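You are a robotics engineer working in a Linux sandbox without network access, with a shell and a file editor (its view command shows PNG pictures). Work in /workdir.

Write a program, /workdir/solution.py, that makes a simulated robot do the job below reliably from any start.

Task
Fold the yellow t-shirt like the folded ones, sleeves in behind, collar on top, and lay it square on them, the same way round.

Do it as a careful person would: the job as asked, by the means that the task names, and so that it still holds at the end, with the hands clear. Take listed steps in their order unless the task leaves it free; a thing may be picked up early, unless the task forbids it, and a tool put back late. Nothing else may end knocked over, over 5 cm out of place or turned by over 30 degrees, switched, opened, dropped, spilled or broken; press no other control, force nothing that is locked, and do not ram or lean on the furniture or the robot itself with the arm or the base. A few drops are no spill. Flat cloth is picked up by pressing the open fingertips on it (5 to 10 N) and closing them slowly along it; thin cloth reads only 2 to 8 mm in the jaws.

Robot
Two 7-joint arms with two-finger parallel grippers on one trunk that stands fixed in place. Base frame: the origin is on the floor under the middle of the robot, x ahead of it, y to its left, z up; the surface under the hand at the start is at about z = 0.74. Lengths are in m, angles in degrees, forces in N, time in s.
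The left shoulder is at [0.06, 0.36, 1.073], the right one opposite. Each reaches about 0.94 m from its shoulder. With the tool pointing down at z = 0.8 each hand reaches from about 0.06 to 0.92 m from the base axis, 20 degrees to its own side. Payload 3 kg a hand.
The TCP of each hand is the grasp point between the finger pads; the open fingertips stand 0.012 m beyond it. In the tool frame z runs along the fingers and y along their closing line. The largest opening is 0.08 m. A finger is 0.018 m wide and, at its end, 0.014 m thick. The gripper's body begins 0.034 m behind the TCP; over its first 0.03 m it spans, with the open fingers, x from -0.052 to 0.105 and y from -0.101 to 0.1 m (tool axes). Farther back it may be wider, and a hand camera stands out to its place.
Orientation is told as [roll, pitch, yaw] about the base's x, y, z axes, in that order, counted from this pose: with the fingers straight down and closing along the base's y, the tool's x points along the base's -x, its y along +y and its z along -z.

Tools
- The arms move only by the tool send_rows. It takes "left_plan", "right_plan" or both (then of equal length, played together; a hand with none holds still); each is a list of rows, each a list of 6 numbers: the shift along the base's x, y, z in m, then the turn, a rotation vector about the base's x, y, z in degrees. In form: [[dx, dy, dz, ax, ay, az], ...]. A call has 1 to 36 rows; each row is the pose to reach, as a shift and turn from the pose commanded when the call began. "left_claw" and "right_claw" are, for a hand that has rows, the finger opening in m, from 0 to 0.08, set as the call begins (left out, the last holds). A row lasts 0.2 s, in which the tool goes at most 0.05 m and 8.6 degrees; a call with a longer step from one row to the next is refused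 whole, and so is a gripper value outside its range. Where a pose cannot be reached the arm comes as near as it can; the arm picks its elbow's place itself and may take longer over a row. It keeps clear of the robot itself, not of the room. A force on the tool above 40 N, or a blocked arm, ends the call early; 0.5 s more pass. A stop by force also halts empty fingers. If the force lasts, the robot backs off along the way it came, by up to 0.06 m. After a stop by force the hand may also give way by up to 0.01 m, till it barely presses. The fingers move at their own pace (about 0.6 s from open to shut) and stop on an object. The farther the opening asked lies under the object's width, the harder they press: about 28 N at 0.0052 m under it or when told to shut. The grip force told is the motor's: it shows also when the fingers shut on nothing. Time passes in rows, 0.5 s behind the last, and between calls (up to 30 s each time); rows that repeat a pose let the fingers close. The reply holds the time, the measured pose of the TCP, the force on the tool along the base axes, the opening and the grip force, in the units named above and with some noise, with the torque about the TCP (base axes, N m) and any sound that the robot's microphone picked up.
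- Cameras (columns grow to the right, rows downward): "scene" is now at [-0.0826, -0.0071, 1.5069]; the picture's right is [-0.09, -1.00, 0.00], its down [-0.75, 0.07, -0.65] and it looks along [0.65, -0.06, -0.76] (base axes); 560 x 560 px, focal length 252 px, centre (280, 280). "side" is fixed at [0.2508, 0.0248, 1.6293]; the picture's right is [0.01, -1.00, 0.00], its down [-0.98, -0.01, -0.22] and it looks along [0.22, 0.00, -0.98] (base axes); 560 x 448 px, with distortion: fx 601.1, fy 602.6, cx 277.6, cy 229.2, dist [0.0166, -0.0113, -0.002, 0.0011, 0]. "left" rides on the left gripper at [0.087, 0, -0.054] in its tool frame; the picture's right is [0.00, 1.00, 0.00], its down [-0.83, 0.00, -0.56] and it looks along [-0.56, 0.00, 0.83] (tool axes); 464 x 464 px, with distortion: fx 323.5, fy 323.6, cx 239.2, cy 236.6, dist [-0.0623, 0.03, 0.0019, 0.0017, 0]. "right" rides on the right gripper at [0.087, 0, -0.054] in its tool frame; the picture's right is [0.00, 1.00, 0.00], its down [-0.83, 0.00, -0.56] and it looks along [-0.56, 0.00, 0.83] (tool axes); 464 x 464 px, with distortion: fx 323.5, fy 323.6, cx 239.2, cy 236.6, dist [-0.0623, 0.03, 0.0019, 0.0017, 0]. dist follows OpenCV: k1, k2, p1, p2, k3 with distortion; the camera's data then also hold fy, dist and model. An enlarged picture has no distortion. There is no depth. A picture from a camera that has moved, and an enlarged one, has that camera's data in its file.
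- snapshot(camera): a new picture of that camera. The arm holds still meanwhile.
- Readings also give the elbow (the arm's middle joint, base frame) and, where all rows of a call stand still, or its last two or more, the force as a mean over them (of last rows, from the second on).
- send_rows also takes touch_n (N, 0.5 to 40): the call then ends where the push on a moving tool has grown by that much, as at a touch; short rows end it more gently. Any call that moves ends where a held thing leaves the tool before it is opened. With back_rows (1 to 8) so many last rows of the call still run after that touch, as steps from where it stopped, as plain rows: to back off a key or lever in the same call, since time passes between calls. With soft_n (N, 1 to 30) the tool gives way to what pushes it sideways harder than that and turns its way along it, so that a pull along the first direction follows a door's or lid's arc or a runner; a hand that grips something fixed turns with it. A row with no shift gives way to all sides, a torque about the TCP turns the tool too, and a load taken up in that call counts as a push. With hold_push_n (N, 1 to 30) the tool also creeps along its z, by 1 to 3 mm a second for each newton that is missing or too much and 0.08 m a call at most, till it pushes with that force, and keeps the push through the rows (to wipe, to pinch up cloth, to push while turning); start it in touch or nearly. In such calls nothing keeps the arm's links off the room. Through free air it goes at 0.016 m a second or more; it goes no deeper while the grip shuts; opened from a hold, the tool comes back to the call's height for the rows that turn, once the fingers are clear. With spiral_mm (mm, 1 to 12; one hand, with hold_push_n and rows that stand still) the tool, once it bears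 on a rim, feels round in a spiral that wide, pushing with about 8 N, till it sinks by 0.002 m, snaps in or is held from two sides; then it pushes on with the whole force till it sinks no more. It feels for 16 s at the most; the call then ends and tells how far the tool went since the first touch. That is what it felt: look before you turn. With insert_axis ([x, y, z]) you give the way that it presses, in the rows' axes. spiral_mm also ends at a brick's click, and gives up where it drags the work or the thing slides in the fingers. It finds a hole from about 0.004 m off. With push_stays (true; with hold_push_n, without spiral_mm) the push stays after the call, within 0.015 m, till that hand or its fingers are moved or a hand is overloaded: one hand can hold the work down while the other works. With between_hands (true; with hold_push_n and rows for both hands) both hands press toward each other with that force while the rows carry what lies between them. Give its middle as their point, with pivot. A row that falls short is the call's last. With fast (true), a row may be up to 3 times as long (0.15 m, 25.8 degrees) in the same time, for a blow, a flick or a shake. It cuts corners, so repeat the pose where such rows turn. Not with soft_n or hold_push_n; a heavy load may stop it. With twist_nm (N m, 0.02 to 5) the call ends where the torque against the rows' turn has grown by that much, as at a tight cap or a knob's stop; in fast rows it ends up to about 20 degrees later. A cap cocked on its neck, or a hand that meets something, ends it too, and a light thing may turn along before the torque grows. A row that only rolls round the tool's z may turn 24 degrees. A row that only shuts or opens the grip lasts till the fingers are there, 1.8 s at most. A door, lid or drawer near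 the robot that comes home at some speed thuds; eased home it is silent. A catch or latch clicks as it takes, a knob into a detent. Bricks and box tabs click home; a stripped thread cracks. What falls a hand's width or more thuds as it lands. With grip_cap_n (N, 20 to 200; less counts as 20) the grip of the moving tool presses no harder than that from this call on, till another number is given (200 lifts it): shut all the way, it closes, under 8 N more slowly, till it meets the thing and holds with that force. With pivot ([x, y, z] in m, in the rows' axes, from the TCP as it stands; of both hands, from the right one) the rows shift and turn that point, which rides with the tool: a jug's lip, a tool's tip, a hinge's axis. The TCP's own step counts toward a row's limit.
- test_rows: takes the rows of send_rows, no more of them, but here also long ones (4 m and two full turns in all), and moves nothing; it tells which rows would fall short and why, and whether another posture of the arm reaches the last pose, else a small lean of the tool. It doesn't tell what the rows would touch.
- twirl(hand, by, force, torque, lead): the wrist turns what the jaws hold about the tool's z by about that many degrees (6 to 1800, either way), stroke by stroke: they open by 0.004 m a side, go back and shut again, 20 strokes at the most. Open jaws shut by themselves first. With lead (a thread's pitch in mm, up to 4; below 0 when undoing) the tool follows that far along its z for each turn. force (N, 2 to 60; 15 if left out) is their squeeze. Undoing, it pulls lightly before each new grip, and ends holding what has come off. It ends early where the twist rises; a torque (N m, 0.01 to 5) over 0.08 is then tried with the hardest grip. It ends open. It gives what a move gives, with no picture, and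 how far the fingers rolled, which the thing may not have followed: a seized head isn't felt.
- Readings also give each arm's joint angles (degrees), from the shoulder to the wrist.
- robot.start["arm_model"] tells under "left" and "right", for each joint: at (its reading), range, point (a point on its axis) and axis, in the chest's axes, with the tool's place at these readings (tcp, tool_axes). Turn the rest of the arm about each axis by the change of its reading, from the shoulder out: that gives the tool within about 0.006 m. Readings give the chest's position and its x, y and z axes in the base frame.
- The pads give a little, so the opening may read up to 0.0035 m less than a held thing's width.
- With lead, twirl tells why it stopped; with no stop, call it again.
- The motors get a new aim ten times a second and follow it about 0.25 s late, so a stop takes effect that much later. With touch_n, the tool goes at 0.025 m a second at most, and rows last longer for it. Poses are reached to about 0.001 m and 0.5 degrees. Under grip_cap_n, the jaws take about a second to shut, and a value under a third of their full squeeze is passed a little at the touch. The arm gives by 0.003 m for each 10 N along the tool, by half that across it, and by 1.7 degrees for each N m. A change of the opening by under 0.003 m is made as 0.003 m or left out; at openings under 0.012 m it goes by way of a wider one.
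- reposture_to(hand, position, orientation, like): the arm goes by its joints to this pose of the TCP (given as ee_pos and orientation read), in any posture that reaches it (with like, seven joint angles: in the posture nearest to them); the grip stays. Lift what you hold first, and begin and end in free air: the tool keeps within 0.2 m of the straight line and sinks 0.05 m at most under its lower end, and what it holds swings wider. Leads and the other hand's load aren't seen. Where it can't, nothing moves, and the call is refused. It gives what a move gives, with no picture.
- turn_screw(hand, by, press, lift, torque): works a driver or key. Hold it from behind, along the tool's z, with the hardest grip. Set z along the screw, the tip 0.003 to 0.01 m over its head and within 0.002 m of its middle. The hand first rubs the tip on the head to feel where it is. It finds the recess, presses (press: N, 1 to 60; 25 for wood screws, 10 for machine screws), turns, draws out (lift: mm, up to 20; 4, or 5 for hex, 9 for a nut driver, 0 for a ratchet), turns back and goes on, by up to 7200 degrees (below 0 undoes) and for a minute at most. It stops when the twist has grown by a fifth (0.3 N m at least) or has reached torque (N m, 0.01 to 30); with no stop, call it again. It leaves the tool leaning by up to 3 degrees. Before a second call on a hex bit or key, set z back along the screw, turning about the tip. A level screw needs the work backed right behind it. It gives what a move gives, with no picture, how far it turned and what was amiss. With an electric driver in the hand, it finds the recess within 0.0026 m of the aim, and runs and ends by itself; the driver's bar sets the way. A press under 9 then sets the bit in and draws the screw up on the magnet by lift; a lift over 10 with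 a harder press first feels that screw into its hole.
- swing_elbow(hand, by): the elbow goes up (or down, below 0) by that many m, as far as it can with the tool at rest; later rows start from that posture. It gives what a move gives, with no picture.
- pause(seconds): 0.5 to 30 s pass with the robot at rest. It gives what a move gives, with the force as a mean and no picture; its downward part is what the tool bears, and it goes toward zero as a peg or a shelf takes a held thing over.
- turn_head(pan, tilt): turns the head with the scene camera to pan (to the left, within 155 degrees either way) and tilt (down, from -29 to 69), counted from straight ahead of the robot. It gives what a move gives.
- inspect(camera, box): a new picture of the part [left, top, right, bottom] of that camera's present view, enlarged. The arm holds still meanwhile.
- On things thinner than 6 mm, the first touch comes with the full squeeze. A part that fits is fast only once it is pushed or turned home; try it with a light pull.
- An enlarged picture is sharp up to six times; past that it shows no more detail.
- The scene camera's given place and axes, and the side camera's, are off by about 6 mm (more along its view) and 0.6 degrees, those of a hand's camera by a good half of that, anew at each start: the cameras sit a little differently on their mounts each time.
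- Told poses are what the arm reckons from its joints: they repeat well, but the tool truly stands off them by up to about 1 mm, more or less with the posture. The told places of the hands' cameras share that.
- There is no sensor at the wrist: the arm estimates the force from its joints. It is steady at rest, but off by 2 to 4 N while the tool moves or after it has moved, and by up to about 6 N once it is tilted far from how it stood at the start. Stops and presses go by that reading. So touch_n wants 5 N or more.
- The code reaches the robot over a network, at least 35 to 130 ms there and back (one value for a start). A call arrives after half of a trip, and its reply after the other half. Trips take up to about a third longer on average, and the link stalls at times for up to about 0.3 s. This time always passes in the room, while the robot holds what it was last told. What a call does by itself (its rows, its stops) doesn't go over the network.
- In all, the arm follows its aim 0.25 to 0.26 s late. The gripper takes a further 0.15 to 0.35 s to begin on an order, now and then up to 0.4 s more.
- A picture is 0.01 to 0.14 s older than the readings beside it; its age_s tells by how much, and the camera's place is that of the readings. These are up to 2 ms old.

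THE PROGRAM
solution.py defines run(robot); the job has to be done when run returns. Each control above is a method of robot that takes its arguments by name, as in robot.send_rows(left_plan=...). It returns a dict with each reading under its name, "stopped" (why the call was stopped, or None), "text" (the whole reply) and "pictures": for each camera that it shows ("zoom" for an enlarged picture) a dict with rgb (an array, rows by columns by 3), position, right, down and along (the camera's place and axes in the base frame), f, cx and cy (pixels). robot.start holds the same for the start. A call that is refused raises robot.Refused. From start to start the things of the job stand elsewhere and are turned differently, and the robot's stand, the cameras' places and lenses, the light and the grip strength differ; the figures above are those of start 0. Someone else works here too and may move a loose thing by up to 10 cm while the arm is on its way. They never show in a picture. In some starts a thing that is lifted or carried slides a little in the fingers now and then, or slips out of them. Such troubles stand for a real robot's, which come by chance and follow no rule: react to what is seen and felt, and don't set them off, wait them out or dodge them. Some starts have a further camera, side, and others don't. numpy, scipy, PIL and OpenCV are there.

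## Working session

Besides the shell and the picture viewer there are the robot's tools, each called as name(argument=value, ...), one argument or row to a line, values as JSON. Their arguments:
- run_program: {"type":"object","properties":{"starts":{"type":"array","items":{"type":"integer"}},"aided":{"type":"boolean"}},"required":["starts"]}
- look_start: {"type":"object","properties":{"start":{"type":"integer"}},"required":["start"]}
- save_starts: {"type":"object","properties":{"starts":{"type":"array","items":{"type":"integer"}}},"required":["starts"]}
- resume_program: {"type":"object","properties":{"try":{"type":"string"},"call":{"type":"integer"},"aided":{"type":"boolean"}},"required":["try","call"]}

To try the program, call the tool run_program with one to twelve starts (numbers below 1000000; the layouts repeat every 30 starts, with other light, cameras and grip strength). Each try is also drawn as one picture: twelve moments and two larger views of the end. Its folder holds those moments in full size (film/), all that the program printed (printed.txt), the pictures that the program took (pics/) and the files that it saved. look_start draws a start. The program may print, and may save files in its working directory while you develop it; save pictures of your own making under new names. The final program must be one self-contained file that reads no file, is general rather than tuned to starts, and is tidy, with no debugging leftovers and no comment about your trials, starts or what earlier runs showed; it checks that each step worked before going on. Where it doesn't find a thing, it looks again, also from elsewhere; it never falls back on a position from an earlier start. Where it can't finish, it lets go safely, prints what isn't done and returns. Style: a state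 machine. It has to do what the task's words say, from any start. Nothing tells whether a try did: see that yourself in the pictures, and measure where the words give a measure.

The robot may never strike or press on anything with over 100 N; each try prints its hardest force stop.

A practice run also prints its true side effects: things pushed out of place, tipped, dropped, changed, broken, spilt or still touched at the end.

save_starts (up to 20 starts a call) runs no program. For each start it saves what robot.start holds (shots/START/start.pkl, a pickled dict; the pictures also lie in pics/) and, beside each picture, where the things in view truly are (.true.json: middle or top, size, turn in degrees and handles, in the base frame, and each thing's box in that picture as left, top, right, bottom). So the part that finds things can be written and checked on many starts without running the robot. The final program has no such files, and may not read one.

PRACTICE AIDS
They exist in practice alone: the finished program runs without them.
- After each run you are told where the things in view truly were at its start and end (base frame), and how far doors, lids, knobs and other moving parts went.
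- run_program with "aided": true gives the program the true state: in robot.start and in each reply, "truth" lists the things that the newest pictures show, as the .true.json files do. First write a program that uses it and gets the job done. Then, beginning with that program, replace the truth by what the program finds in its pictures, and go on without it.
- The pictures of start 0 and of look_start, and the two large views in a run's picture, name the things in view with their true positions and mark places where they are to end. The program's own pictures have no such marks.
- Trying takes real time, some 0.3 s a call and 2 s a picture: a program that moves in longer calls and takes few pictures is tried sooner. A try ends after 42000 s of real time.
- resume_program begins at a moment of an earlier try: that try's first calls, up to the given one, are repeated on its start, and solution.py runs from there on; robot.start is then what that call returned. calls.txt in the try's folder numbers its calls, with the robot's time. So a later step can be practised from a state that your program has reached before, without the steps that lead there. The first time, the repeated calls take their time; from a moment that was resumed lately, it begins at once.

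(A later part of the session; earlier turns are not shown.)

```bash
cd /workdir; cat dev/job.py
```

```text
# ---------------------------------------------------------------- handling cloth

class Pinch:
    """A pinch across the cloth's edge, at a point where the edge faces a compass direction.

    The outer fingertip covers the edge by a little, or stands a little off it; the inner
    one comes down on the anchor, the point of the cloth that then stays with the hand.
    """

    def __init__(self, at, outward, yaw, opening, cover):
        self.at, self.outward, self.yaw = np.array(at, float), outward, yaw
        self.opening, self.cover = opening, cover

    def anchor(self):
        return self.at - heading(self.outward) * (self.cover + self.opening)

    def pose(self, z, aside=0.0):
        middle = self.at - heading(self.outward) * (self.cover + self.opening / 2)
        return pose(middle - aside * heading(self.yaw), z, self.yaw)

    def arc(self, hinge, slack, landing, spread=0.0, tilt=0.0):
        """Poses that turn the pinched cloth over a hinge, whose u points to the pinch."""
        reach, along = hinge.local(self.anchor())
        reach = max(reach, 0.01)
        lead = hinge.local(self.pose(0)[0][:2]) - [slack + reach, along]
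        twist = wrap(self.outward - hinge.angle)
        poses = []
        for part in np.arange(1, 15) / 14:
            cos, sin = np.cos(np.pi * part), np.sin(np.pi * part)
            xy = hinge.world([slack + reach * cos, along] + lead * max(0.0, 1 - 2 * part))
            place, turn = pose(xy, TABLE + TIP + 0.002 + 0.7 * reach * sin + landing * part,
                               self.yaw - twist * (1 - cos), spread * min(1.0, 2 * part), self.yaw)
            poses.append((place, leaning(tilt * part ** 2, hinge.angle) * turn))
        return poses


class Hands:
    """Pinching, turning over, laying and flattening cloth."""

    def __init__(self, rig):
        self.rig = rig

    def aim(self, pinches, outline, z, folded=False):
        """Hover over the pinches and correct each by its hand's camera; tells the mean correction."""
        hover, aside = (0.085, 0.02) if folded else (0.065, 0.0)
        self.rig.go({hand: pinch.pose(z + TIP + hover, aside) for hand, pinch in pinches.items()},
                    claws={hand: pinch.opening for hand, pinch in pinches.items()})
        shifts = []
        for hand, pinch in pinches.items():
            picture = self.rig.hand_picture(hand, calibrate=True)
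            shift, agreement = shift_between(outline, picture, pinch.at, z, folded)
            shifts.append(shift)
            if agreement < 0.92 or np.abs(shift).max() > 0.04 or np.linalg.norm(shift - shifts[0]) > 0.03:
                raise Trouble("the shirt does not lie where it was seen")
            pinch.at += shift
        return np.mean(shifts, 0)

    def press(self, hands, force):
        """Lower the fingertips until they bear on something with this force."""
        for _ in range(3):
            heights = {hand: self.rig.place(hand)[2] for hand in hands}
            self.rig.stay(hands, 7, hold_push_n=force)
            if all(heights[hand] - self.rig.place(hand)[2] < 0.022 for hand in hands):
                return

    def pinch(self, pinches, z, thickness=THIN):
        """Press the open fingertips on the cloth and shut them, till each hand holds as much as it should.

        A hand that gets too little tries farther in; one that stalls on a wad tries a smaller bite.
        """
        rig, waiting = self.rig, dict(pinches)
        for tries_left in (2, 1, 0):
            rig.follow({hand: [pinch.pose(z + TIP + 0.03), pinch.pose(z + TIP + 0.003)]
                        for hand, pinch in waiting.items()})
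            self.press(waiting, PRESS)
            rig.stay(waiting, 2, claw=0, hold_push_n=PRESS)
            waiting = {hand: pinch for hand, pinch in waiting.items()
                       if not thickness[0] < rig.gap(hand) < thickness[1]}
            if not waiting:
                return
            stalled = [hand for hand in waiting if rig.gap(hand) >= thickness[1]]
            rig.follow({hand: 3 * [rig.raised(hand, 0.003)] for hand in waiting})
            if not tries_left:
                break
            for hand, pinch in waiting.items():
                if hand in stalled:
                    pinch.opening -= 0.004
                else:
                    pinch.cover += 0.005
                rig.stay([hand], 1, claw=pinch.opening)
            rig.go({hand: rig.raised(hand, 0.03) for hand in waiting})
        if not all(rig.holds(hand) for hand in pinches):
            raise Trouble("the cloth could not be pinched")

    def turn_over(self, pinches, hinge, arcs, opening=0.02, sweep=0.05, lean=0.0):
        """Carry the pinches along their arcs, let go and stroke the cloth's ends flat.

        If the cloth slips out of a hand on the way up it is laid back, else the other hand takes it over.
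        """
        rig = self.rig
        first = {hand: rig.raised(hand, 0.004) for hand in arcs}
        if not rig.follow(arcs, within=0.025):
            hand = max(arcs, key=rig.holds)
            passed = int(np.argmin([np.linalg.norm(place - rig.place(hand)) for place, _ in arcs[hand]]))
            if passed < len(arcs[hand]) / 2:
                rig.follow({hand: arc[:passed][::-1] + [first[hand]] for hand, arc in arcs.items()}, within=0.025)
                self.release({hand: (first[hand], pinch.outward) for hand, pinch in pinches.items()}, 0.02, 0.035)
                raise Trouble("the cloth was not carried over")
            if not rig.follow({hand: arc[passed:] for hand, arc in arcs.items()}, within=0.025):
                raise Trouble("the cloth was not carried over")
        self.release({hand: (arcs[hand][-1], 2 * hinge.angle + 180 - pinch.outward)
                      for hand, pinch in pinches.items()}, opening, sweep, lean)
        self.withdraw()

    def release(self, ends, opening, sweep=0.0, lean=0.0):
        """Open the fingers a little, stroke each pinched edge flat and lift off.

        Each stroke goes from a pose toward a compass direction, the fingertips swinging ahead by lean.
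        """
        rig = self.rig
        rig.stay(ends, 1, claw=opening)
        rig.follow({hand: [(place + [*heading(way) * far, up], leaning(lean, way) * turn)
                           for far, up in ((sweep / 4, 0), (sweep, 0), (sweep + 0.012, 0.025))]
                    for hand, ((place, turn), way) in ends.items()}, stride=0.02)
        rig.follow({hand: [rig.raised(hand, place[2] + 0.06 - rig.place(hand)[2])]
                    for hand, ((place, _), _) in ends.items()}, stride=0.03)

    def pull(self, pinches, distance):
        """Slide the cloth over the table by its pinched edge."""
        paths = {hand: [pose(pinch.pose(0)[0][:2] + heading(pinch.outward) * distance * part,
                             TABLE + TIP + 0.014, pinch.yaw) for part in (0.2, 1)] for hand, pinch in pinches.items()}
        if not self.rig.follow(paths, stride=0.02, within=0.025):
            raise Trouble("the shirt was not pulled nearer")
        self.release({hand: (paths[hand][-1], pinch.outward) for hand, pinch in pinches.items()}, 0.02, 0.035)
        self.withdraw()

    def carry(self, frame, length):
        """Take the hanging shirt to just beyond the collar end of its place; tells whether it got there."""
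        rig = self.rig
        start, over = rig.place("right"), frame.world((length / 2 + RUN_UP, 0))
        first, last = rig.now["right_orientation"][2], wrap(frame.angle - 90)
        path = [pose(start[:2] + (over - start[:2]) * part, start[2], first + (last - first) * part)
                for part in (0.25, 0.5, 0.75, 1, 1)]
        return rig.follow({"right": path}, stride=0.03) and rig.holds("right")

    def lay(self, frame, length, z):
        """Draw the hanging shirt back over its place, so that it lies down from the collar on, and let go."""
        rig, yaw = self.rig, frame.angle - 90
        hang, low = length - CARRY_BITE, z + TIP + 0.03
        grip = CARRY_BITE - GATHERED - length / 2
        path = [roomy_pose(frame.world((u, 0)), height, yaw)
                for u, height in ((length / 2 + 0.045, z + TIP + hang + 0.015), (grip + 0.024, low), (grip, low))]
        if not rig.follow({"right": path}, stride=0.02):
            raise Trouble("the folded shirt was not laid down")
        self.release({"right": (path[-1], frame.angle + 180)}, 0.024)

    def spread(self, packet, z):
        """Smooth lengthwise creases out of a folded shirt by opening the fingers on it."""
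        rig, yaw = self.rig, packet.frame.angle
        for u in (0.0, 0.25):
            xy = packet.frame.world((u * packet.length, 0))
            above = roomy_pose(xy, z + TIP + 0.08, yaw)
            rig.go({"right": above}, claws={"right": 0.035})
            rig.go({"right": roomy_pose(xy, z + TIP + 0.04, yaw)})
            self.press(["right"], PRESS)
            rig.stay(["right"], 2, claw=WIDE_OPEN)
            rig.go({"right": above})

    def pat(self, packet, z):
        """Flatten a folded shirt with the open fingertips, row by row from its fold to its collar."""
        rig, path = self.rig, []
        for row, u in enumerate((-0.43, -0.19, 0.05, 0.3)):
            for side in (1, -1) if row % 2 else (-1, 1):
                xy = packet.frame.world((u * packet.length, side * ((packet.width - WIDE_OPEN) / 2 - 0.023)))
                above, onto = (roomy_pose(xy, z + TIP + height, packet.frame.angle) for height in (0.075, 0.042))
                rig.follow({"right": path + [above, onto]}, claws={"right": WIDE_OPEN})
                self.press(["right"], PAT)
                path = [above]
        rig.follow({"right": path})

    def let_go(self, z):
        """Put down what the hands hold, on a surface at about this height, and take them clear."""
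        rig = self.rig
        holding = [hand for hand in HANDS if rig.holds(hand)]
        if holding:
            rig.follow({hand: [rig.raised(hand, min(0.0, z + TIP + 0.04 - rig.place(hand)[2]))] for hand in holding},
                       stride=0.02)
        rig.stay(HANDS, 1, claw=0.03)
        rig.follow({hand: [rig.raised(hand, max(0.0, z + TIP + 0.09 - rig.place(hand)[2]))] for hand in HANDS})
        self.withdraw()

    def withdraw(self):
        """Each hand to its own side, low under the other arm and not too near the trunk, and then to its park."""
        rig, paths = self.rig, {}
        for hand in HANDS:
            place = rig.place(hand)
            if SIDE[hand] * place[1] < 0.22 or place[0] < 0.37:
                aside = pose((max(place[0], 0.4), SIDE[hand] * max(0.25, SIDE[hand] * place[1])),
                             max(place[2], 0.86 if place[0] < 0.45 else 0.9))
                paths[hand] = [(place + 0.7 * (aside[0] - place), rig.turn(hand)), aside]
        if paths:
            rig.follow(paths)
        rig.park()


# ---------------------------------------------------------------- the job

class Job:
    """The state machine: each state does one step and returns the next state, or None at the end.

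    After any trouble the hands let go, and the job goes on from its checkpoint: the state that
    looks afresh at how far the work has come.
    """

    def __init__(self, robot):
        self.rig = Rig(robot)
        self.hands = Hands(self.rig)
        self.checkpoint, self.visits, self.undone = self.find_pile, Counter(), "the shirt is not folded"
        self.pile = self.pile_z = self.pile_view = None
        self.shirt = self.outline = self.hinge = self.packet = self.collar = None
        self.folds, self.too_far = {}, 0.0

    def run(self):
        state, reason = self.checkpoint, "a step had no effect"
        while state is not None:
            self.visits[state.__name__] += 1
            if self.visits[state.__name__] > MOST_VISITS:
                self.undone += f" ({reason})"
                break
            try:
                state = state()
            except (Trouble, self.rig.robot.Refused, ValueError, ArithmeticError, cv2.error) as trouble:
                reason, state = str(trouble), self.recover
        self.hands.let_go(self.surface(self.rig.place("right")[:2]))
        print(f"Not done: {self.undone}." if self.undone else "The shirt lies folded on the pile.")

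    def recover(self):
        self.hands.let_go(self.surface(self.rig.place("right")[:2]))
        return self.checkpoint

    # -- looking

    def on_pile(self, xy):
        return self.pile is not None and np.linalg.norm(xy - self.pile.frame.origin) < 0.2

    def surface(self, xy):
        return self.pile_z if self.on_pile(xy) else TABLE

    def survey_pile(self):
        """Search the table for the pile with the right hand's camera, and measure it."""
        places = [(0.5, -0.47), (0.5, -0.7), (0.5, -0.25)]
        for place in places if self.pile is None else [self.pile.frame.origin] + places:
            for _ in range(3):
                picture = self.rig.look_down(place, 1.27, -90)
                if any(self.measure_pile(rough.frame) for rough in pale_shirts(picture, TABLE + 0.03)):
                    return
                cut = [outline for outline, whole in pale_patches(picture, TABLE + 0.03) if not whole]
                if not cut:
                    break
                place = area_and_middle(cut[0])[1]
        raise Trouble("the pile of folded shirts was not found")

    def measure_pile(self, rough):
        """Two views of the pile; its rim's height is where they agree."""
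        pictures = [self.rig.look_down(rough.world((u, 0)), 1.15, rough.angle - 90) for u in (-0.08, 0.08)]
        z = TABLE + 0.03
        for _ in range(2):
            seen = [pale_shirts(picture, z) for picture in pictures]
            if not all(seen):
                return False
            views = [min(piles, key=lambda pile: np.linalg.norm(pile.frame.origin - rough.origin)) for piles in seen]
            slopes = [(picture["position"][:2] - view.frame.origin) / (picture["position"][2] - z)
                      for picture, view in zip(pictures, views)]
            apart, closing = views[0].frame.origin - views[1].frame.origin, slopes[1] - slopes[0]
            z += float(apart @ closing / (closing @ closing))
        turn = wrap(views[1].frame.angle - views[0].frame.angle)
        if abs(turn) > 4 or np.linalg.norm(apart) > 0.008 or not TABLE + 0.01 < z < TABLE + 0.15:
            return False
        self.pile, self.pile_z = views[0], z
        self.pile.frame = Frame((views[0].frame.origin + views[1].frame.origin) / 2, views[0].frame.angle + turn / 2)
        return True

    def outlines(self):
        """The yellow shirt's outline, from one viewpoint after another."""
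        rig, z = self.rig, TABLE + CLOTH
        rig.park()
        for pan in (None, 0, -30, 30):
            outline = yellow_outline(rig.head_picture(pan), z)
            if outline is not None:
                closer = yellow_outline(rig.head_zoom(outline), z)
                yield outline if closer is None else closer
        for y in (0.0, -0.3):
            outline = yellow_outline(rig.look_down((0.53, y), 1.4, 0), z)
            rig.park()
            if outline is not None:
                yield outline
        raise Trouble("the yellow shirt was not seen lying as it should")

    def from_above(self, xy, height, yaw, z):
        """The right hand's picture of the yellow shirt from above, and its outline at height z."""
        picture = self.rig.look_down(xy, TABLE + height, yaw)
        outline = yellow_outline(picture, z)
        if outline is None:
            raise Trouble("the shirt does not lie where it was seen")
        return picture, outline

    def see_packet(self, xy):
        """Measure the folded shirt from above; gives the picture."""
        height, z, least = (0.41, self.pile_z + 0.022, 0.02) if self.on_pile(xy) else (0.38, TABLE + 0.012, 0.05)
        picture, outline = self.from_above(xy, height, (self.collar + 90) % 180 - 180, z)
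        self.packet = Folded(hull(outline), self.collar)
        self.collar = self.packet.frame.angle
        if self.packet.fill < 0.8 or not self.packet.shows_front(picture, z, least):
            raise Trouble("the shirt does not lie folded with its front on top")
        return picture

    # -- folding

    def find_pile(self):
        self.survey_pile()
        return self.find_shirt

    def find_shirt(self):
        self.checkpoint = self.find_shirt
        for self.outline in self.outlines():
            self.shirt = Shirt(self.outline)
            if self.shirt.is_open():
                return self.fold_side

    def out_of_reach(self, pinches):
        """Whether the shirt has to come nearer for these pinches; notes by how much."""
        self.too_far = max(np.linalg.norm(pinch.pose(0)[0][:2] - SHOULDER[hand]) - REACH
                           for hand, pinch in pinches.items())
        return self.too_far > 0

    def pull_nearer(self):
        """Both hands draw the shirt toward the robot by its hem."""
        self.outline = next(self.outlines())
        self.shirt.locate(self.outline, self.folds)
        frame = self.shirt.frame
        points = frame.local(self.outline)
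        pinches = {hand: Pinch(frame.world((0, side * max(0.07, side * edge(points, 1, side, 0.02, 0.08) - 0.03))),
                               frame.angle + 180, frame.angle - side * 90, SIDE_BITE, -0.002)
                   for hand, side in SIDE.items()}
        self.hands.aim(pinches, self.outline, TABLE + CLOTH)
        self.hands.pinch(pinches, TABLE + 2 * CLOTH)
        self.hands.pull(pinches, 1.2 * self.too_far + 0.015)
        return self.checkpoint

    def side_hinge(self, side, shift=0.0):
        """The line along which a side is folded in, so that the shirt gets as wide as the pile."""
        frame = self.shirt.frame
        return Frame(frame.world((0, side * (self.pile.width / 2 + 0.001))) + shift,
                     frame.angle + side * (90 + bearing([self.shirt.length, 0.01])))

    def fold_side(self):
        """Both hands turn one side over the back, by the hem's corner and by the cuff."""
        shirt, frame = self.shirt, self.shirt.frame
        side = -1 if 1 in self.folds else 1
        far, near = HANDS[::side]
        seam = shirt.seam[side]
        facing = frame.angle + bearing(side * np.array([-seam[1], seam[0]]))
        pinches = {near: Pinch(frame.world((0.022, shirt.body[side])), frame.angle + side * 90, frame.angle,
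                               SIDE_BITE, -0.002),
                   far: Pinch(frame.world(shirt.cuff[side] + 0.026 * seam), facing, facing - side * 90,
                              SIDE_BITE, -0.002)}
        if self.out_of_reach(pinches):
            return self.pull_nearer
        hinge = self.side_hinge(side, self.hands.aim(pinches, self.outline, TABLE + CLOTH))
        self.hands.pinch(pinches, TABLE + CLOTH)
        landing = {near: 0.012, far: 0.017 if self.folds else 0.012}
        self.folds[side], self.checkpoint = side * self.pile.width / 2, self.check_side
        self.hands.turn_over(pinches, hinge, {hand: pinch.arc(hinge, 0.015, landing[hand])
                                              for hand, pinch in pinches.items()})
        return self.check_side

    def check_side(self):
        side = list(self.folds)[-1]
        earlier = {other: line for other, line in self.folds.items() if other != side}
        self.outline = next(self.outlines())
        fit = self.shirt.locate(self.outline, earlier)
        if fit > 0.92 and fit > self.shirt.locate(self.outline, self.folds):
            self.folds = earlier
            return self.check_side if earlier else self.find_shirt
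        fit = self.shirt.locate(self.outline, self.folds)
        self.hinge = self.side_hinge(side)
        if self.hinge.local(self.outline)[:, 0].max() > 0.03 and self.visits["tuck"] < 4:
            return self.tuck
        if fit < 0.75:
            raise Trouble("a side was not folded in")
        return self.fold_half if len(self.folds) == 2 else self.fold_side

    def tuck(self):
        """One hand turns over what still lies beyond the last fold's line."""
        hinge = self.hinge
        at = self.outline[np.argmax(hinge.local(self.outline)[:, 0])]
        hand = "left" if at[1] > 0 else "right"
        yaw = min(wrap(hinge.angle + np.array([90, -90])), key=lambda yaw: abs(yaw + 45 * SIDE[hand]))
        pinches = {hand: Pinch(at, hinge.angle, yaw, SIDE_BITE, 0.002)}
        hinge = Frame(hinge.origin + self.hands.aim(pinches, self.outline, TABLE + CLOTH), hinge.angle)
        self.hands.pinch(pinches, TABLE + 2 * CLOTH)
        self.hands.turn_over(pinches, hinge, {hand: pinches[hand].arc(hinge, 0.015, 0.022)})
        return self.checkpoint

    def fold_half(self):
        """Both hands turn the collar end over the hem, by the shoulders."""
        frame, length, z = self.shirt.frame, self.shirt.length, TABLE + 2 * CLOTH
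        outline = self.from_above(area_and_middle(self.outline)[1], 0.44, frame.angle - 90, z)[1]
        self.rig.park()
        points = frame.local(outline)
        hem, top = (np.mean([edge(points, 1, side, u, u + 0.06) for side in (1, -1)]) for u in (0.03, length - 0.12))
        frame = frame.moved((0, hem), bearing([length - 0.15, top - hem]))
        frame = frame.moved((edge(frame.local(outline), 0, -1, -0.07, 0.07), 0))
        points = frame.local(outline)
        length = points[:, 0].max()
        pinches = {}
        for hand, side in SIDE.items():
            v = edge(points, 1, side, length - 0.08, length - 0.04) - side * 0.009
            pinches[hand] = Pinch(frame.world((edge(points, 0, 1, v - 0.007, v + 0.007), v)), frame.angle,
                                  frame.angle - side * 90, SHOULDER_BITE, -0.003)
        if np.linalg.norm(pinches["left"].at - pinches["right"].at) < 0.135:
            raise Trouble("the shirt is too narrow for both hands")
        if self.out_of_reach(pinches):
            return self.pull_nearer
        shift = self.hands.aim(pinches, outline, z)
        hinge = self.hinge = Frame(frame.world(((length - 0.012 - OVERHANG) / 2, 0)) + shift, frame.angle)
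        self.hands.pinch(pinches, z)
        self.checkpoint, self.collar = self.check_half, wrap(frame.angle + 180)
        self.hands.turn_over(pinches, hinge, {hand: pinch.arc(hinge, 0.014, 0.028, spread=12, tilt=15)
                                              for hand, pinch in pinches.items()}, 0.024, 0.055, lean=20)
        return self.check_half

    def check_half(self):
        self.outline = next(self.outlines())
        if self.shirt.locate(self.outline, self.folds) > 0.88:
            self.checkpoint = self.check_side
            return self.check_side
        if np.ptp(self.hinge.local(self.outline)[:, 0]) > 0.63 * self.shirt.length:
            if self.hinge.local(self.outline)[:, 0].max() > 0.05 and self.visits["tuck"] < MOST_VISITS:
                return self.tuck
            raise Trouble("the shirt was not folded in half")
        return self.find_packet

    # -- laying on the pile

    def find_packet(self):
        self.checkpoint, self.undone = self.find_packet, "the folded shirt is not on the pile"
        self.see_packet(area_and_middle(hull(next(self.outlines())))[1])
        return self.smooth if self.on_pile(self.packet.frame.origin) else self.confirm_pile

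    def confirm_pile(self):
        """Measure the pile anew, and note how the head camera shows it."""
        self.survey_pile()
        self.rig.park()
        self.pile_view = self.rig.head_zoom(self.pile.outline), self.pile.frame
        return self.pick_up

    def pick_up(self):
        """The right hand takes all layers at the middle of the fold and lifts till the shirt hangs."""
        rig, packet = self.rig, self.packet
        z = self.surface(packet.frame.origin) + (0.026 if self.on_pile(packet.frame.origin) else 0.014)
        pinch = Pinch(packet.frame.world((-packet.length / 2, 0)), packet.frame.angle + 180,
                      wrap(packet.frame.angle - 90), CARRY_BITE, -0.004)
        rig.park()
        self.hands.aim({"right": pinch}, packet.outline, z, folded=True)
        self.hands.pinch({"right": pinch}, z, THICK)
        hang = packet.length - CARRY_BITE + 0.014
        start, way = rig.place("right")[:2], heading(packet.frame.angle) * hang
        lift = [pose(start + 0.4 * way, z + 0.7 * hang, pinch.yaw),
                pose(start + 0.6 * way, self.pile_z + TIP + hang + 0.08, pinch.yaw)]
        if not rig.follow({"right": lift}, stride=0.03) or not rig.holds("right"):
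            raise Trouble("the folded shirt was not lifted")
        return self.carry

    def carry(self):
        """Over to the pile, and after it if it has been moved meanwhile."""
        rig, packet = self.rig, self.packet
        if not self.hands.carry(self.pile.frame, packet.length):
            self.collar = wrap(rig.now["right_orientation"][2] + 90)
            if rig.holds("right") and self.hands.carry(packet.frame, packet.length):
                self.hands.lay(packet.frame, packet.length, self.surface(packet.frame.origin))
                self.collar = packet.frame.angle
            raise Trouble("the folded shirt was not carried to the pile")
        self.collar = self.pile.frame.angle
        now = track(*self.pile_view, rig.head_zoom(self.pile.outline), self.pile_z)
        if np.linalg.norm(now.origin - self.pile.frame.origin) > 0.01 or abs(wrap(now.angle - self.collar)) > 5:
            self.pile.frame = now
            return self.carry
        return self.lay_down

    def lay_down(self):
        self.hands.lay(self.pile.frame, self.packet.length, self.pile_z)
        self.see_packet(self.pile.frame.origin)
        return self.smooth

    def smooth(self):
        """Spread the shirt to the pile's width, and lay it once more if it came down amiss."""
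        for _ in range(2):
            self.hands.spread(self.packet, self.pile_z)
            self.see_packet(self.packet.frame.origin)
            if self.packet.width > self.pile.width - 0.005:
                break
        amiss = self.packet.off(self.pile) > TOLERANCE + 0.005
        return self.pick_up if amiss and self.visits["lay_down"] < 3 else self.flatten

    def flatten(self):
        self.hands.pat(self.packet, self.pile_z)
        return self.check_pile

    def check_pile(self):
        picture = self.see_packet(self.packet.frame.origin)
        packet, pile = self.packet, self.pile
        if np.abs(packet.size() - pile.size()).max() > TOLERANCE or packet.sticks_out() > STICKING_OUT:
            self.undone = "the shirt is not folded as neatly as those on the pile"
        elif packet.off(pile) > TOLERANCE or packet.leaves_bare(picture, self.pile_z):
            self.undone = "the folded shirt does not lie square on the pile"
        else:
            self.undone = None
```

```bash
cd /workdir; cat dev/pile.py dev/main.py; cat mk.sh; cat dev/harness.py; cat dev/e11.py
```

```text
# ---------------------------------------------------------------- folded shirts

def pale_mask(rgb, seen):
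    """Where things are paler than the wood, as the top shirt of the pile is."""
    share = blue_share(rgb)
    wooden = seen & (yellowness(rgb) > 0.05) & ~yellow_mask(rgb, seen)
    if wooden.sum() < 50:
        return np.zeros_like(seen)
    wood = np.median(share[wooden])
    pale = seen & (share > wood + 0.035)
    if pale.sum() < 50:
        return pale
    return ndimage.binary_opening(seen & (share > (wood + np.percentile(share[pale], 35)) / 2), iterations=2)


def pale_patches(picture, z, step=0.002):
    """Outlines of the pale patches on the table, each with whether it is wholly in view."""
    grid = Grid(Frame(), (0.2, 0.95), WORK_Y, step)
    rgb, seen = top_view(picture, grid, z)
    seen[[0, -1]] = seen[:, [0, -1]] = False
    labels, count = ndimage.label(ndimage.binary_closing(pale_mask(rgb, seen), iterations=2))
    sizes = np.bincount(labels.ravel()) * step ** 2
    patches = [ndimage.binary_fill_holes(labels == label) for label in np.argsort(-sizes)
               if label and 0.008 < sizes[label] < 0.09]
    return [(grid.outline(patch), not (ndimage.binary_dilation(patch, iterations=3) & ~seen).any())
            for patch in patches]


class Folded:
    """A folded shirt: its outline, its size and a frame at its middle.

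    Its collar is at the end that lies nearest to a given direction, else at the one with the neck's notch.
    """

    def __init__(self, outline, about=None):
        self.outline, rim = outline, hull(outline)
        middle = area_and_middle(rim)[1]
        ends = wrap(cv2.minAreaRect(rim.astype(np.float32))[2] + np.arange(4) * 90.0)
        angle = max(ends, key=lambda end: self.notch(Frame(middle, end)) if about is None else -abs(wrap(end - about)))
        for _ in range(2):
            points = Frame(middle, angle).local(rim)
            near, far = ([edge(points, 1, side, low, low + 0.03) for side in (1, -1)] for low in (-0.075, 0.035))
            left, right = (edge(points, 0, -1, low, low + 0.03) for low in (0.025, -0.055))
            angle += (2 * bearing([0.11, np.mean(far) - np.mean(near)]) + bearing([0.08, right - left])) / 3
        points = Frame(middle, angle).local(rim)
        back, front = (edge(points, 0, end, -0.04, 0.04) for end in (-1, 1))
        right, left = (edge(points, 1, side, -0.07, 0.07) for side in (-1, 1))
        self.frame = Frame(middle, angle).moved(((back + front) / 2, (left + right) / 2))
        self.length, self.width = front - back, left - right
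        self.fill = area_and_middle(rim)[0] / (self.length * self.width)

    def notch(self, frame):
        """How deep the outline is cut in at the middle of the end that a frame points to."""
        return (edge(frame.local(hull(self.outline)), 0, 1, -0.02, 0.02)
                - edge(frame.local(self.outline), 0, 1, -0.02, 0.02))

    def size(self):
        return np.array([self.length, self.width])

    def sticks_out(self):
        """How far the outline goes beyond the shirt's rectangle."""
        return (np.abs(self.frame.local(self.outline)) - self.size() / 2).max()

    def off(self, pile):
        """The widest step between this shirt's edges and a pile's."""
        signs = np.array([(1, 1), (1, -1), (-1, 1), (-1, -1)])
        corners = pile.frame.local(self.frame.world(signs * self.size() / 2))
        return np.abs(corners - signs * pile.size() / 2).max()

    def shows_front(self, picture, z, least):
        """Whether the yellow shirt's chest print covers this share of its top, on the half away from the collar."""
        grid = Grid(self.frame, (-0.16, 0.16), (-0.16, 0.16), 0.002)
        rgb, seen = top_view(picture, grid, z)
        inside = ndimage.binary_erosion(grid.fill(hull(self.outline)), iterations=8) & seen
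        printed = inside & (yellowness(rgb) < 0.5 * np.median(yellowness(rgb)[inside]))
        return printed.sum() > least * inside.sum() and self.frame.local(grid.xy[printed])[:, 0].mean() < 0

    def leaves_bare(self, picture, z):
        """Whether a broad strip of the pale shirt below shows beside this one."""
        grid = Grid(self.frame, (-0.16, 0.16), (-0.14, 0.14), 0.002)
        rgb, seen = top_view(picture, grid, z)
        covered = grid.fill(hull(self.outline))
        bare = pale_mask(rgb, seen) & ~covered & (rgb[..., 1] > 0.6 * np.median(rgb[covered, 1]))
        return ndimage.binary_opening(bare, np.ones((12, 12))).any()


def pale_shirts(picture, z, about=None):
    """The pale patches that are wholly in view and shaped like a folded shirt."""
    shirts = []
    for outline, whole in pale_patches(picture, z):
        sides = cv2.minAreaRect(outline.astype(np.float32))[1]
        if whole and min(sides) > 0.15 and area_and_middle(outline)[0] > 0.8 * np.prod(sides):
            shirts.append(Folded(outline, about))
    return shirts


def run(robot):
    Job(robot).run()
#!/bin/bash
if [ "$1" = final ]; then cat dev/core.py dev/pile.py dev/job.py dev/main.py > solution.py
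else cat dev/core.py dev/pile.py dev/job.py dev/harness.py dev/$1.py > solution.py; fi
python3 -m pyflakes solution.py 2>/dev/null || python3 -c "import ast;ast.parse(open('solution.py').read())"


# ======== development harness
import time,traceback
_LOG=open('log.txt','a')
def say(*a): print(*a,file=_LOG,flush=True)
np.set_printoptions(precision=3,suppress=True)
class Spy:
    def __init__(s,r): s.r=r; s.start=r.start; s.Refused=r.Refused; s.t0=time.time(); s.n=0; s.known={}; s.note(r.start)
    def note(s,L):
        for t in L.get('truth') or []:
            for n in ('yellow','white','red'):
                if n in t['name']: s.known[n]=t
    def __getattr__(s,name):
        f=getattr(s.r,name)
        def call(**k):
            s.n+=1
            try: L=f(**k)
            except s.Refused as e: say(f'#{s.n} REFUSED',name,e); raise
            s.note(L)
            if 'left_ee_pos' in L:
                hs=[h for h in HANDS if h+'_plan' in k or k.get('hand')==h]
                x={a:b for a,b in k.items() if not a.endswith('_plan') and a not in('like','position','orientation','hand')}
                first=L['text'].split('clock:')[0].strip().replace('\n',' / ')
                say(f"#{s.n} {name[:4]} t={L['clock']:.1f} w={time.time()-s.t0:.0f}",*[f"{a[:6]}={b if isinstance(b,str) else round(b,3)}" for a,b in x.items()],*[f"| {h[0]} {np.round(L[h+'_ee_pos'],3).tolist()} {np.round(L[h+'_orientation']).astype(int).tolist()} Fz={L[h+'_wrist_force'][2]} gap={L[h+'_finger_gap']*1000:.1f} g={L[h+'_grip_force']:.0f} E={np.round(L[h+'_elbow'],2).tolist()}".replace(', ',',') for h in hs],('!! '+first+str(L['stopped'])) if first or L['stopped'] else '')
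            elif name=='test_rows': say(f'#{s.n} test',L['text'][:200].replace('\n',' / '))
            else: say(f'#{s.n} {name} {k}')
            return L
        return call
    def thing(s,name):
        return s.known.get(name)
STARTS={0:(0.536,-0.012),1:(0.541,0.019),2:(0.563,-0.078),3:(0.562,-0.081),4:(0.538,-0.033),5:(0.508,-0.012),6:(0.515,-0.051),7:(0.546,-0.055),8:(0.536,-0.117),9:(0.549,0.029),10:(0.543,-0.038),11:(0.549,-0.114),12:(0.566,0.069),13:(0.561,-0.004),14:(0.489,-0.097),15:(0.531,-0.028),16:(0.528,-0.042),17:(0.532,-0.066),18:(0.562,0.027),19:(0.568,-0.042),20:(0.492,-0.006),21:(0.563,0.103),22:(0.539,0.004),23:(0.567,-0.033),24:(0.584,0.066),25:(0.57,0.039),26:(0.556,-0.01),27:(0.574,-0.011),28:(0.546,0.044),29:(0.54,-0.05)}
def which(spy):
    c=np.array(spy.thing('yellow')['centre'][:2]); return min(STARTS,key=lambda k:np.linalg.norm(c-STARTS[k]))
def tell(spy,tag,frame):
    t=spy.thing('yellow')
    if t: say('TRUTH',tag,'mid',frame.local(t['centre'][:2]),frame.local(np.array(t['own_corners']+[t['neck']])[:,:2]).round(3).tolist(),'top',t['top_z'],'open',t['lies_open'])
def traced(owner,name,after=None):
    f=getattr(owner,name) if not isinstance(owner,dict) else owner[name]
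    def g(*a,**k):
        r=f(*a,**k)
        if after: after(r,*a,**k)
        return r
    g.__name__=name
    if isinstance(owner,dict): owner[name]=g
    else: setattr(owner,name,g)
def folded(f,ref): return f'd={ref.local(f.frame.origin)} a={wrap(f.frame.angle-ref.angle):.1f} {f.length:.3f}x{f.width:.3f} fill {f.fill:.2f}'
def instrument(spy):
    traced(globals(),'shift_between',lambda r,*a:say('closeup',r[0],round(r[1],3)))
    traced(Hands,'pinch',lambda r,s,p,*a,**k:say('PINCH',[round(s.rig.gap(h)*1000,1) for h in p]))
    traced(Shirt,'locate',lambda r,s,o,f:say('FIT',list(f),round(r,3)))
    def pile(r,j,*a):
        w=spy.thing('white'); p=j.pile
        say('PILE',r,p and folded(p,Frame(w['centre'][:2],w['yaw']+90) if w else Frame()),j.pile_z,p and np.array([p.notch(p.frame.moved(turn=t)) for t in (0,90,180,270)]))
    traced(Job,'measure_pile',pile)
    traced(Rig,'follow',lambda r,g,p,*a,**k:r or say('SHORT',{h:np.round(p[h][-1][0]-g.place(h),3).tolist() for h in p}))
    traced(globals(),'track',lambda r,b,f,*a:say('HEAD',r and (f.local(r.origin),round(wrap(r.angle-f.angle),1))))
    traced(Job,'out_of_reach',lambda r,j,p:say('REACH',round(j.too_far,3)))
    traced(Job,'check_side',lambda r,j:say('BEYOND',j.hinge and round(j.hinge.local(j.outline)[:,0].max(),3)))
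    traced(Job,'check_half',lambda r,j:say('HALF',round(j.hinge.local(j.outline)[:,0].max(),3),round(np.ptp(j.hinge.local(j.outline)[:,0])/j.shirt.length,2)))
    def packet(r,j,xy):
        p=j.packet; on=j.on_pile(p.frame.origin); t=spy.thing('yellow')
        say('LAID' if on else 'PACKET',folded(p,j.pile.frame if on else p.frame),f'out {p.sticks_out():.3f}',f'off {p.off(j.pile):.3f} bare {int(p.leaves_bare(r,j.pile_z))}' if on else '',t and f"top {t['top_z']}"); tell(spy,'on' if on else 'packet',j.pile.frame if on else p.frame)
    traced(Job,'see_packet',packet)
    def guard(name):
        f=getattr(Job,name)
        def g(j):
            say('STATE',name)
            try: return f(j)
            except Trouble as e: say('TROUBLE',name,e); raise
            except Exception: say(traceback.format_exc()); raise
        g.__name__=name; setattr(Job,name,g)
    for n in 'recover pull_nearer find_pile find_shirt fold_side check_side tuck fold_half check_half find_packet confirm_pile pick_up carry lay_down smooth flatten check_pile'.split(): guard(n)
def side_views(j):
    f=j.pile.frame; j.rig.travel('right',pose(f.origin+[0,0.27],0.90,-90,25,-90)); j.rig.hand_picture('right')
def run(robot):
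    spy=Spy(robot)
    try:
        instrument(spy); experiment(spy)
    except Exception as e:
        say(traceback.format_exc()); print('EXC',repr(e)[:80])
def experiment(spy):
    Job(spy).run()
```

```bash
cd /workdir; for s in 134 140; do echo == $s; grep -n -E '^#(5[2-9]|6[0-1]) ' runs/027_start$s/log.txt | cut -c1-330; done; echo == 141; grep -n -E 'SHORT|TROUBLE|STATE' runs/027_start141/log.txt | cut -c1-300; grep -H SHORT runs/027_start14[246]/log.txt | cut -c1-300
```

```text
== 134
78:#52 send t=89.8 w=1075 | l [0.292,0.0,0.778] [15,-12,-95] Fz=0.7 gap=1.9 g=43 E=[0.12,0.16,1.33] | r [0.284,-0.18,0.779] [-15,-12,91] Fz=1.5 gap=2.6 g=43 E=[0.13,-0.23,1.36] 
79:#53 send t=91.0 w=1103 left_c=0.024 right_=0.024 | l [0.292,0.0,0.778] [15,-12,-95] Fz=0.9 gap=24.0 g=0 E=[0.12,0.16,1.33] | r [0.284,-0.18,0.779] [-15,-12,91] Fz=0.9 gap=23.7 g=0 E=[0.13,-0.23,1.36] 
80:#54 send t=93.5 w=1165 | l [0.226,0.002,0.807] [-5,-12,-91] Fz=0.3 gap=24.0 g=0 E=[0.21,0.28,1.35] | r [0.219,-0.177,0.806] [5,-12,87] Fz=0.1 gap=23.7 g=0 E=[0.09,-0.3,1.39] 
81:#55 send t=97.5 w=1173 | l [0.225,0.002,0.842] [-5,-12,-91] Fz=-0.3 gap=24.0 g=0 E=[0.19,0.32,1.37] | r [0.219,-0.177,0.843] [5,-12,87] Fz=0.9 gap=23.7 g=0 E=[0.24,-0.42,1.34] 
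82:#56 send t=99.1 w=1177 | l [0.311,0.124,0.851] [-4,-12,-91] Fz=-2.0 gap=24.0 g=0 E=[0.19,0.45,1.36] | r [0.31,-0.214,0.851] [5,-12,87] Fz=1.1 gap=23.7 g=0 E=[0.25,-0.46,1.32] !! stopped in row 5 (left hand): the arm was blocked (forearm on something outside); the commanded pose is now the measured one
84:#57 repo t=102.7 w=1183 | l [0.53,0.3,1.03] [0,0,0] Fz=-0.6 gap=24.0 g=0 E=[0.09,0.36,1.4] 
85:#58 repo t=108.1 w=1192 | r [0.53,-0.3,1.03] [0,0,0] Fz=0.4 gap=23.7 g=0 E=[0.09,-0.36,1.4] 
87:#59 snapshot {'camera': 'scene'}
88:#60 inspect {'camera': 'scene', 'box': [207, 236, 329, 358]}
92:#61 snapshot {'camera': 'scene'}
== 140
78:#52 send t=91.0 w=1109 | l [0.286,0.071,0.778] [15,-12,-90] Fz=0.3 gap=2.4 g=41 E=[0.16,0.19,1.34] | r [0.296,-0.107,0.778] [-16,-12,96] Fz=-1.2 gap=2.6 g=40 E=[0.22,-0.24,1.33] 
79:#53 send t=92.2 w=1140 left_c=0.024 right_=0.024 | l [0.285,0.072,0.777] [15,-12,-90] Fz=0.1 gap=24.4 g=0 E=[0.16,0.19,1.34] | r [0.296,-0.107,0.778] [-16,-12,96] Fz=-1.3 gap=23.5 g=0 E=[0.22,-0.24,1.33] 
80:#54 send t=94.4 w=1188 | l [0.22,0.067,0.808] [-5,-12,-86] Fz=-1.1 gap=24.4 g=0 E=[0.18,0.3,1.37] | r [0.23,-0.11,0.806] [5,-12,92] Fz=-0.5 gap=23.5 g=0 E=[0.17,-0.32,1.38] 
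81:#55 send t=95.9 w=1191 | l [0.221,0.068,0.842] [-5,-12,-86] Fz=-1.5 gap=24.4 g=0 E=[0.18,0.37,1.38] | r [0.23,-0.11,0.842] [5,-12,92] Fz=0.2 gap=23.5 g=0 E=[0.09,-0.34,1.4] 
82:#56 send t=98.0 w=1194 | l [0.288,0.135,0.848] [-5,-12,-87] Fz=0.4 gap=24.4 g=0 E=[0.17,0.43,1.37] | r [0.297,-0.164,0.85] [6,-12,92] Fz=0.0 gap=23.5 g=0 E=[0.1,-0.37,1.4] !! stopped in row 4 (left hand): the arm was blocked (forearm on something outside); the commanded pose is now the measured one
84:#57 repo t=101.8 w=1200 | l [0.531,0.3,1.03] [0,0,0] Fz=-1.4 gap=24.4 g=0 E=[0.09,0.36,1.4] 
85:#58 repo t=106.7 w=1209 | r [0.53,-0.3,1.03] [0,0,0] Fz=0.2 gap=23.5 g=0 E=[0.09,-0.35,1.4] 
87:#59 snapshot {'camera': 'scene'}
88:#60 inspect {'camera': 'scene', 'box': [250, 280, 362, 392]}
92:#61 snapshot {'camera': 'scene'}
== 141
1:STATE find_pile
11:STATE find_shirt
16:STATE fold_side
34:STATE check_side
40:STATE fold_side
54:SHORT {'left': [-0.003, 0.03, 0.025], 'right': [0.037, 0.026, 0.026]}
59:STATE check_side
65:STATE fold_half
76:SHORT {'left': [0.0, 0.001, -0.0], 'right': [0.002, 0.001, -0.018]}
89:SHORT {'right': [0.001, 0.0, -0.01]}
93:TROUBLE fold_half the cloth could not be pinched
94:STATE recover
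101:STATE check_side
107:STATE fold_half
118:SHORT {'left': [-0.0, 0.001, -0.027], 'right': [0.007, -0.001, -0.056]}
126:SHORT {'left': [0.0, 0.0, -0.026], 'right': [0.002, 0.001, -0.04]}
134:SHORT {'left': [0.0, 0.001, -0.001], 'right': [0.002, 0.001, -0.009]}
146:STATE check_half
151:STATE find_packet
157:STATE confirm_pile
167:STATE pick_up
176:STATE carry
180:STATE lay_down
188:STATE smooth
202:STATE flatten
220:STATE check_pile
runs/027_start142/log.txt:SHORT {'left': [0.011, 0.012, 0.002], 'right': [0.018, -0.027, 0.003]}
runs/027_start144/log.txt:SHORT {'left': [-0.008, 0.03, 0.025], 'right': [0.028, 0.029, 0.025]}
runs/027_start144/log.txt:SHORT {'left': [0.15, 0.191, 0.018], 'right': [0.079, -0.107, 0.015]}
runs/027_start146/log.txt:SHORT {'left': [0.018, 0.034, 0.004], 'right': [0.007, -0.009, 0.002]}
```

```bash
cd /workdir; ls runs/027_start134 runs/027_start134/film; sed -n 50,64p runs/027_start134/calls.txt | cut -c1-300; cat runs/027_start134/printed.txt; grep -h 'blocked' runs/*/log.txt | sed 's/.*!! //' | sed 's/row [0-9]*/row N/' | sort | uniq -c; grep -l 'blocked' runs/*/log.txt
```

```text
runs/027_start134:
calls.txt
film
film.png
log.txt
pics
printed.txt
solution.py

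runs/027_start134/film:
00_0s.png
01_14s.png
02_37s.png
03_56s.png
04_72s.png
05_90s.png
06_103s.png
07_109s.png
08_127s.png
09_156s.png
10_187s.png
11_210s.png
50 83.5 s send_rows
51 85.5 s send_rows
52 89.8 s send_rows
53 91.0 s send_rows
54 93.5 s send_rows
55 97.5 s send_rows
56 99.1 s send_rows
57 102.7 s reposture_to
58 108.1 s reposture_to
59 108.2 s snapshot
60 108.4 s inspect
61 108.5 s snapshot
62 108.7 s inspect
63 111.2 s reposture_to
64 111.3 s snapshot
The shirt lies folded on the pile.
      1 [park] t=37.6 w=449 stop=stopped in row N (left hand): the arm was blocked (forearm on something outside); the commanded pose is now the measured one | l [0.41, 0.232, 0.953] [-0.0, -0.0, -7.0] F=[-0.2, 2.3, -0.9] gap=0.0250 g=0.0 | r [0.568, -0.234, 0.953] [0.0, -0.0, -6.0] F=[-1.0, -0.4, 0.7] gap=0.0251 g=0.1
      2 stopped in row N (left hand): the arm was blocked (arm near the other arm); the commanded pose is now the measured one
      7 stopped in row N (left hand): the arm was blocked (forearm on something outside); the commanded pose is now the measured one
      1 stopped in row N (left hand): the arm was blocked; the commanded pose is now the measured one
runs/005_start5/log.txt
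runs/012_start1/log.txt
runs/013_start1/log.txt
runs/022_start63/log.txt
runs/026_start61/log.txt
runs/026_start62/log.txt
runs/026_start79/log.txt
runs/027_start123/log.txt
runs/027_start134/log.txt
runs/027_start140/log.txt
runs/027_start149/log.txt
```

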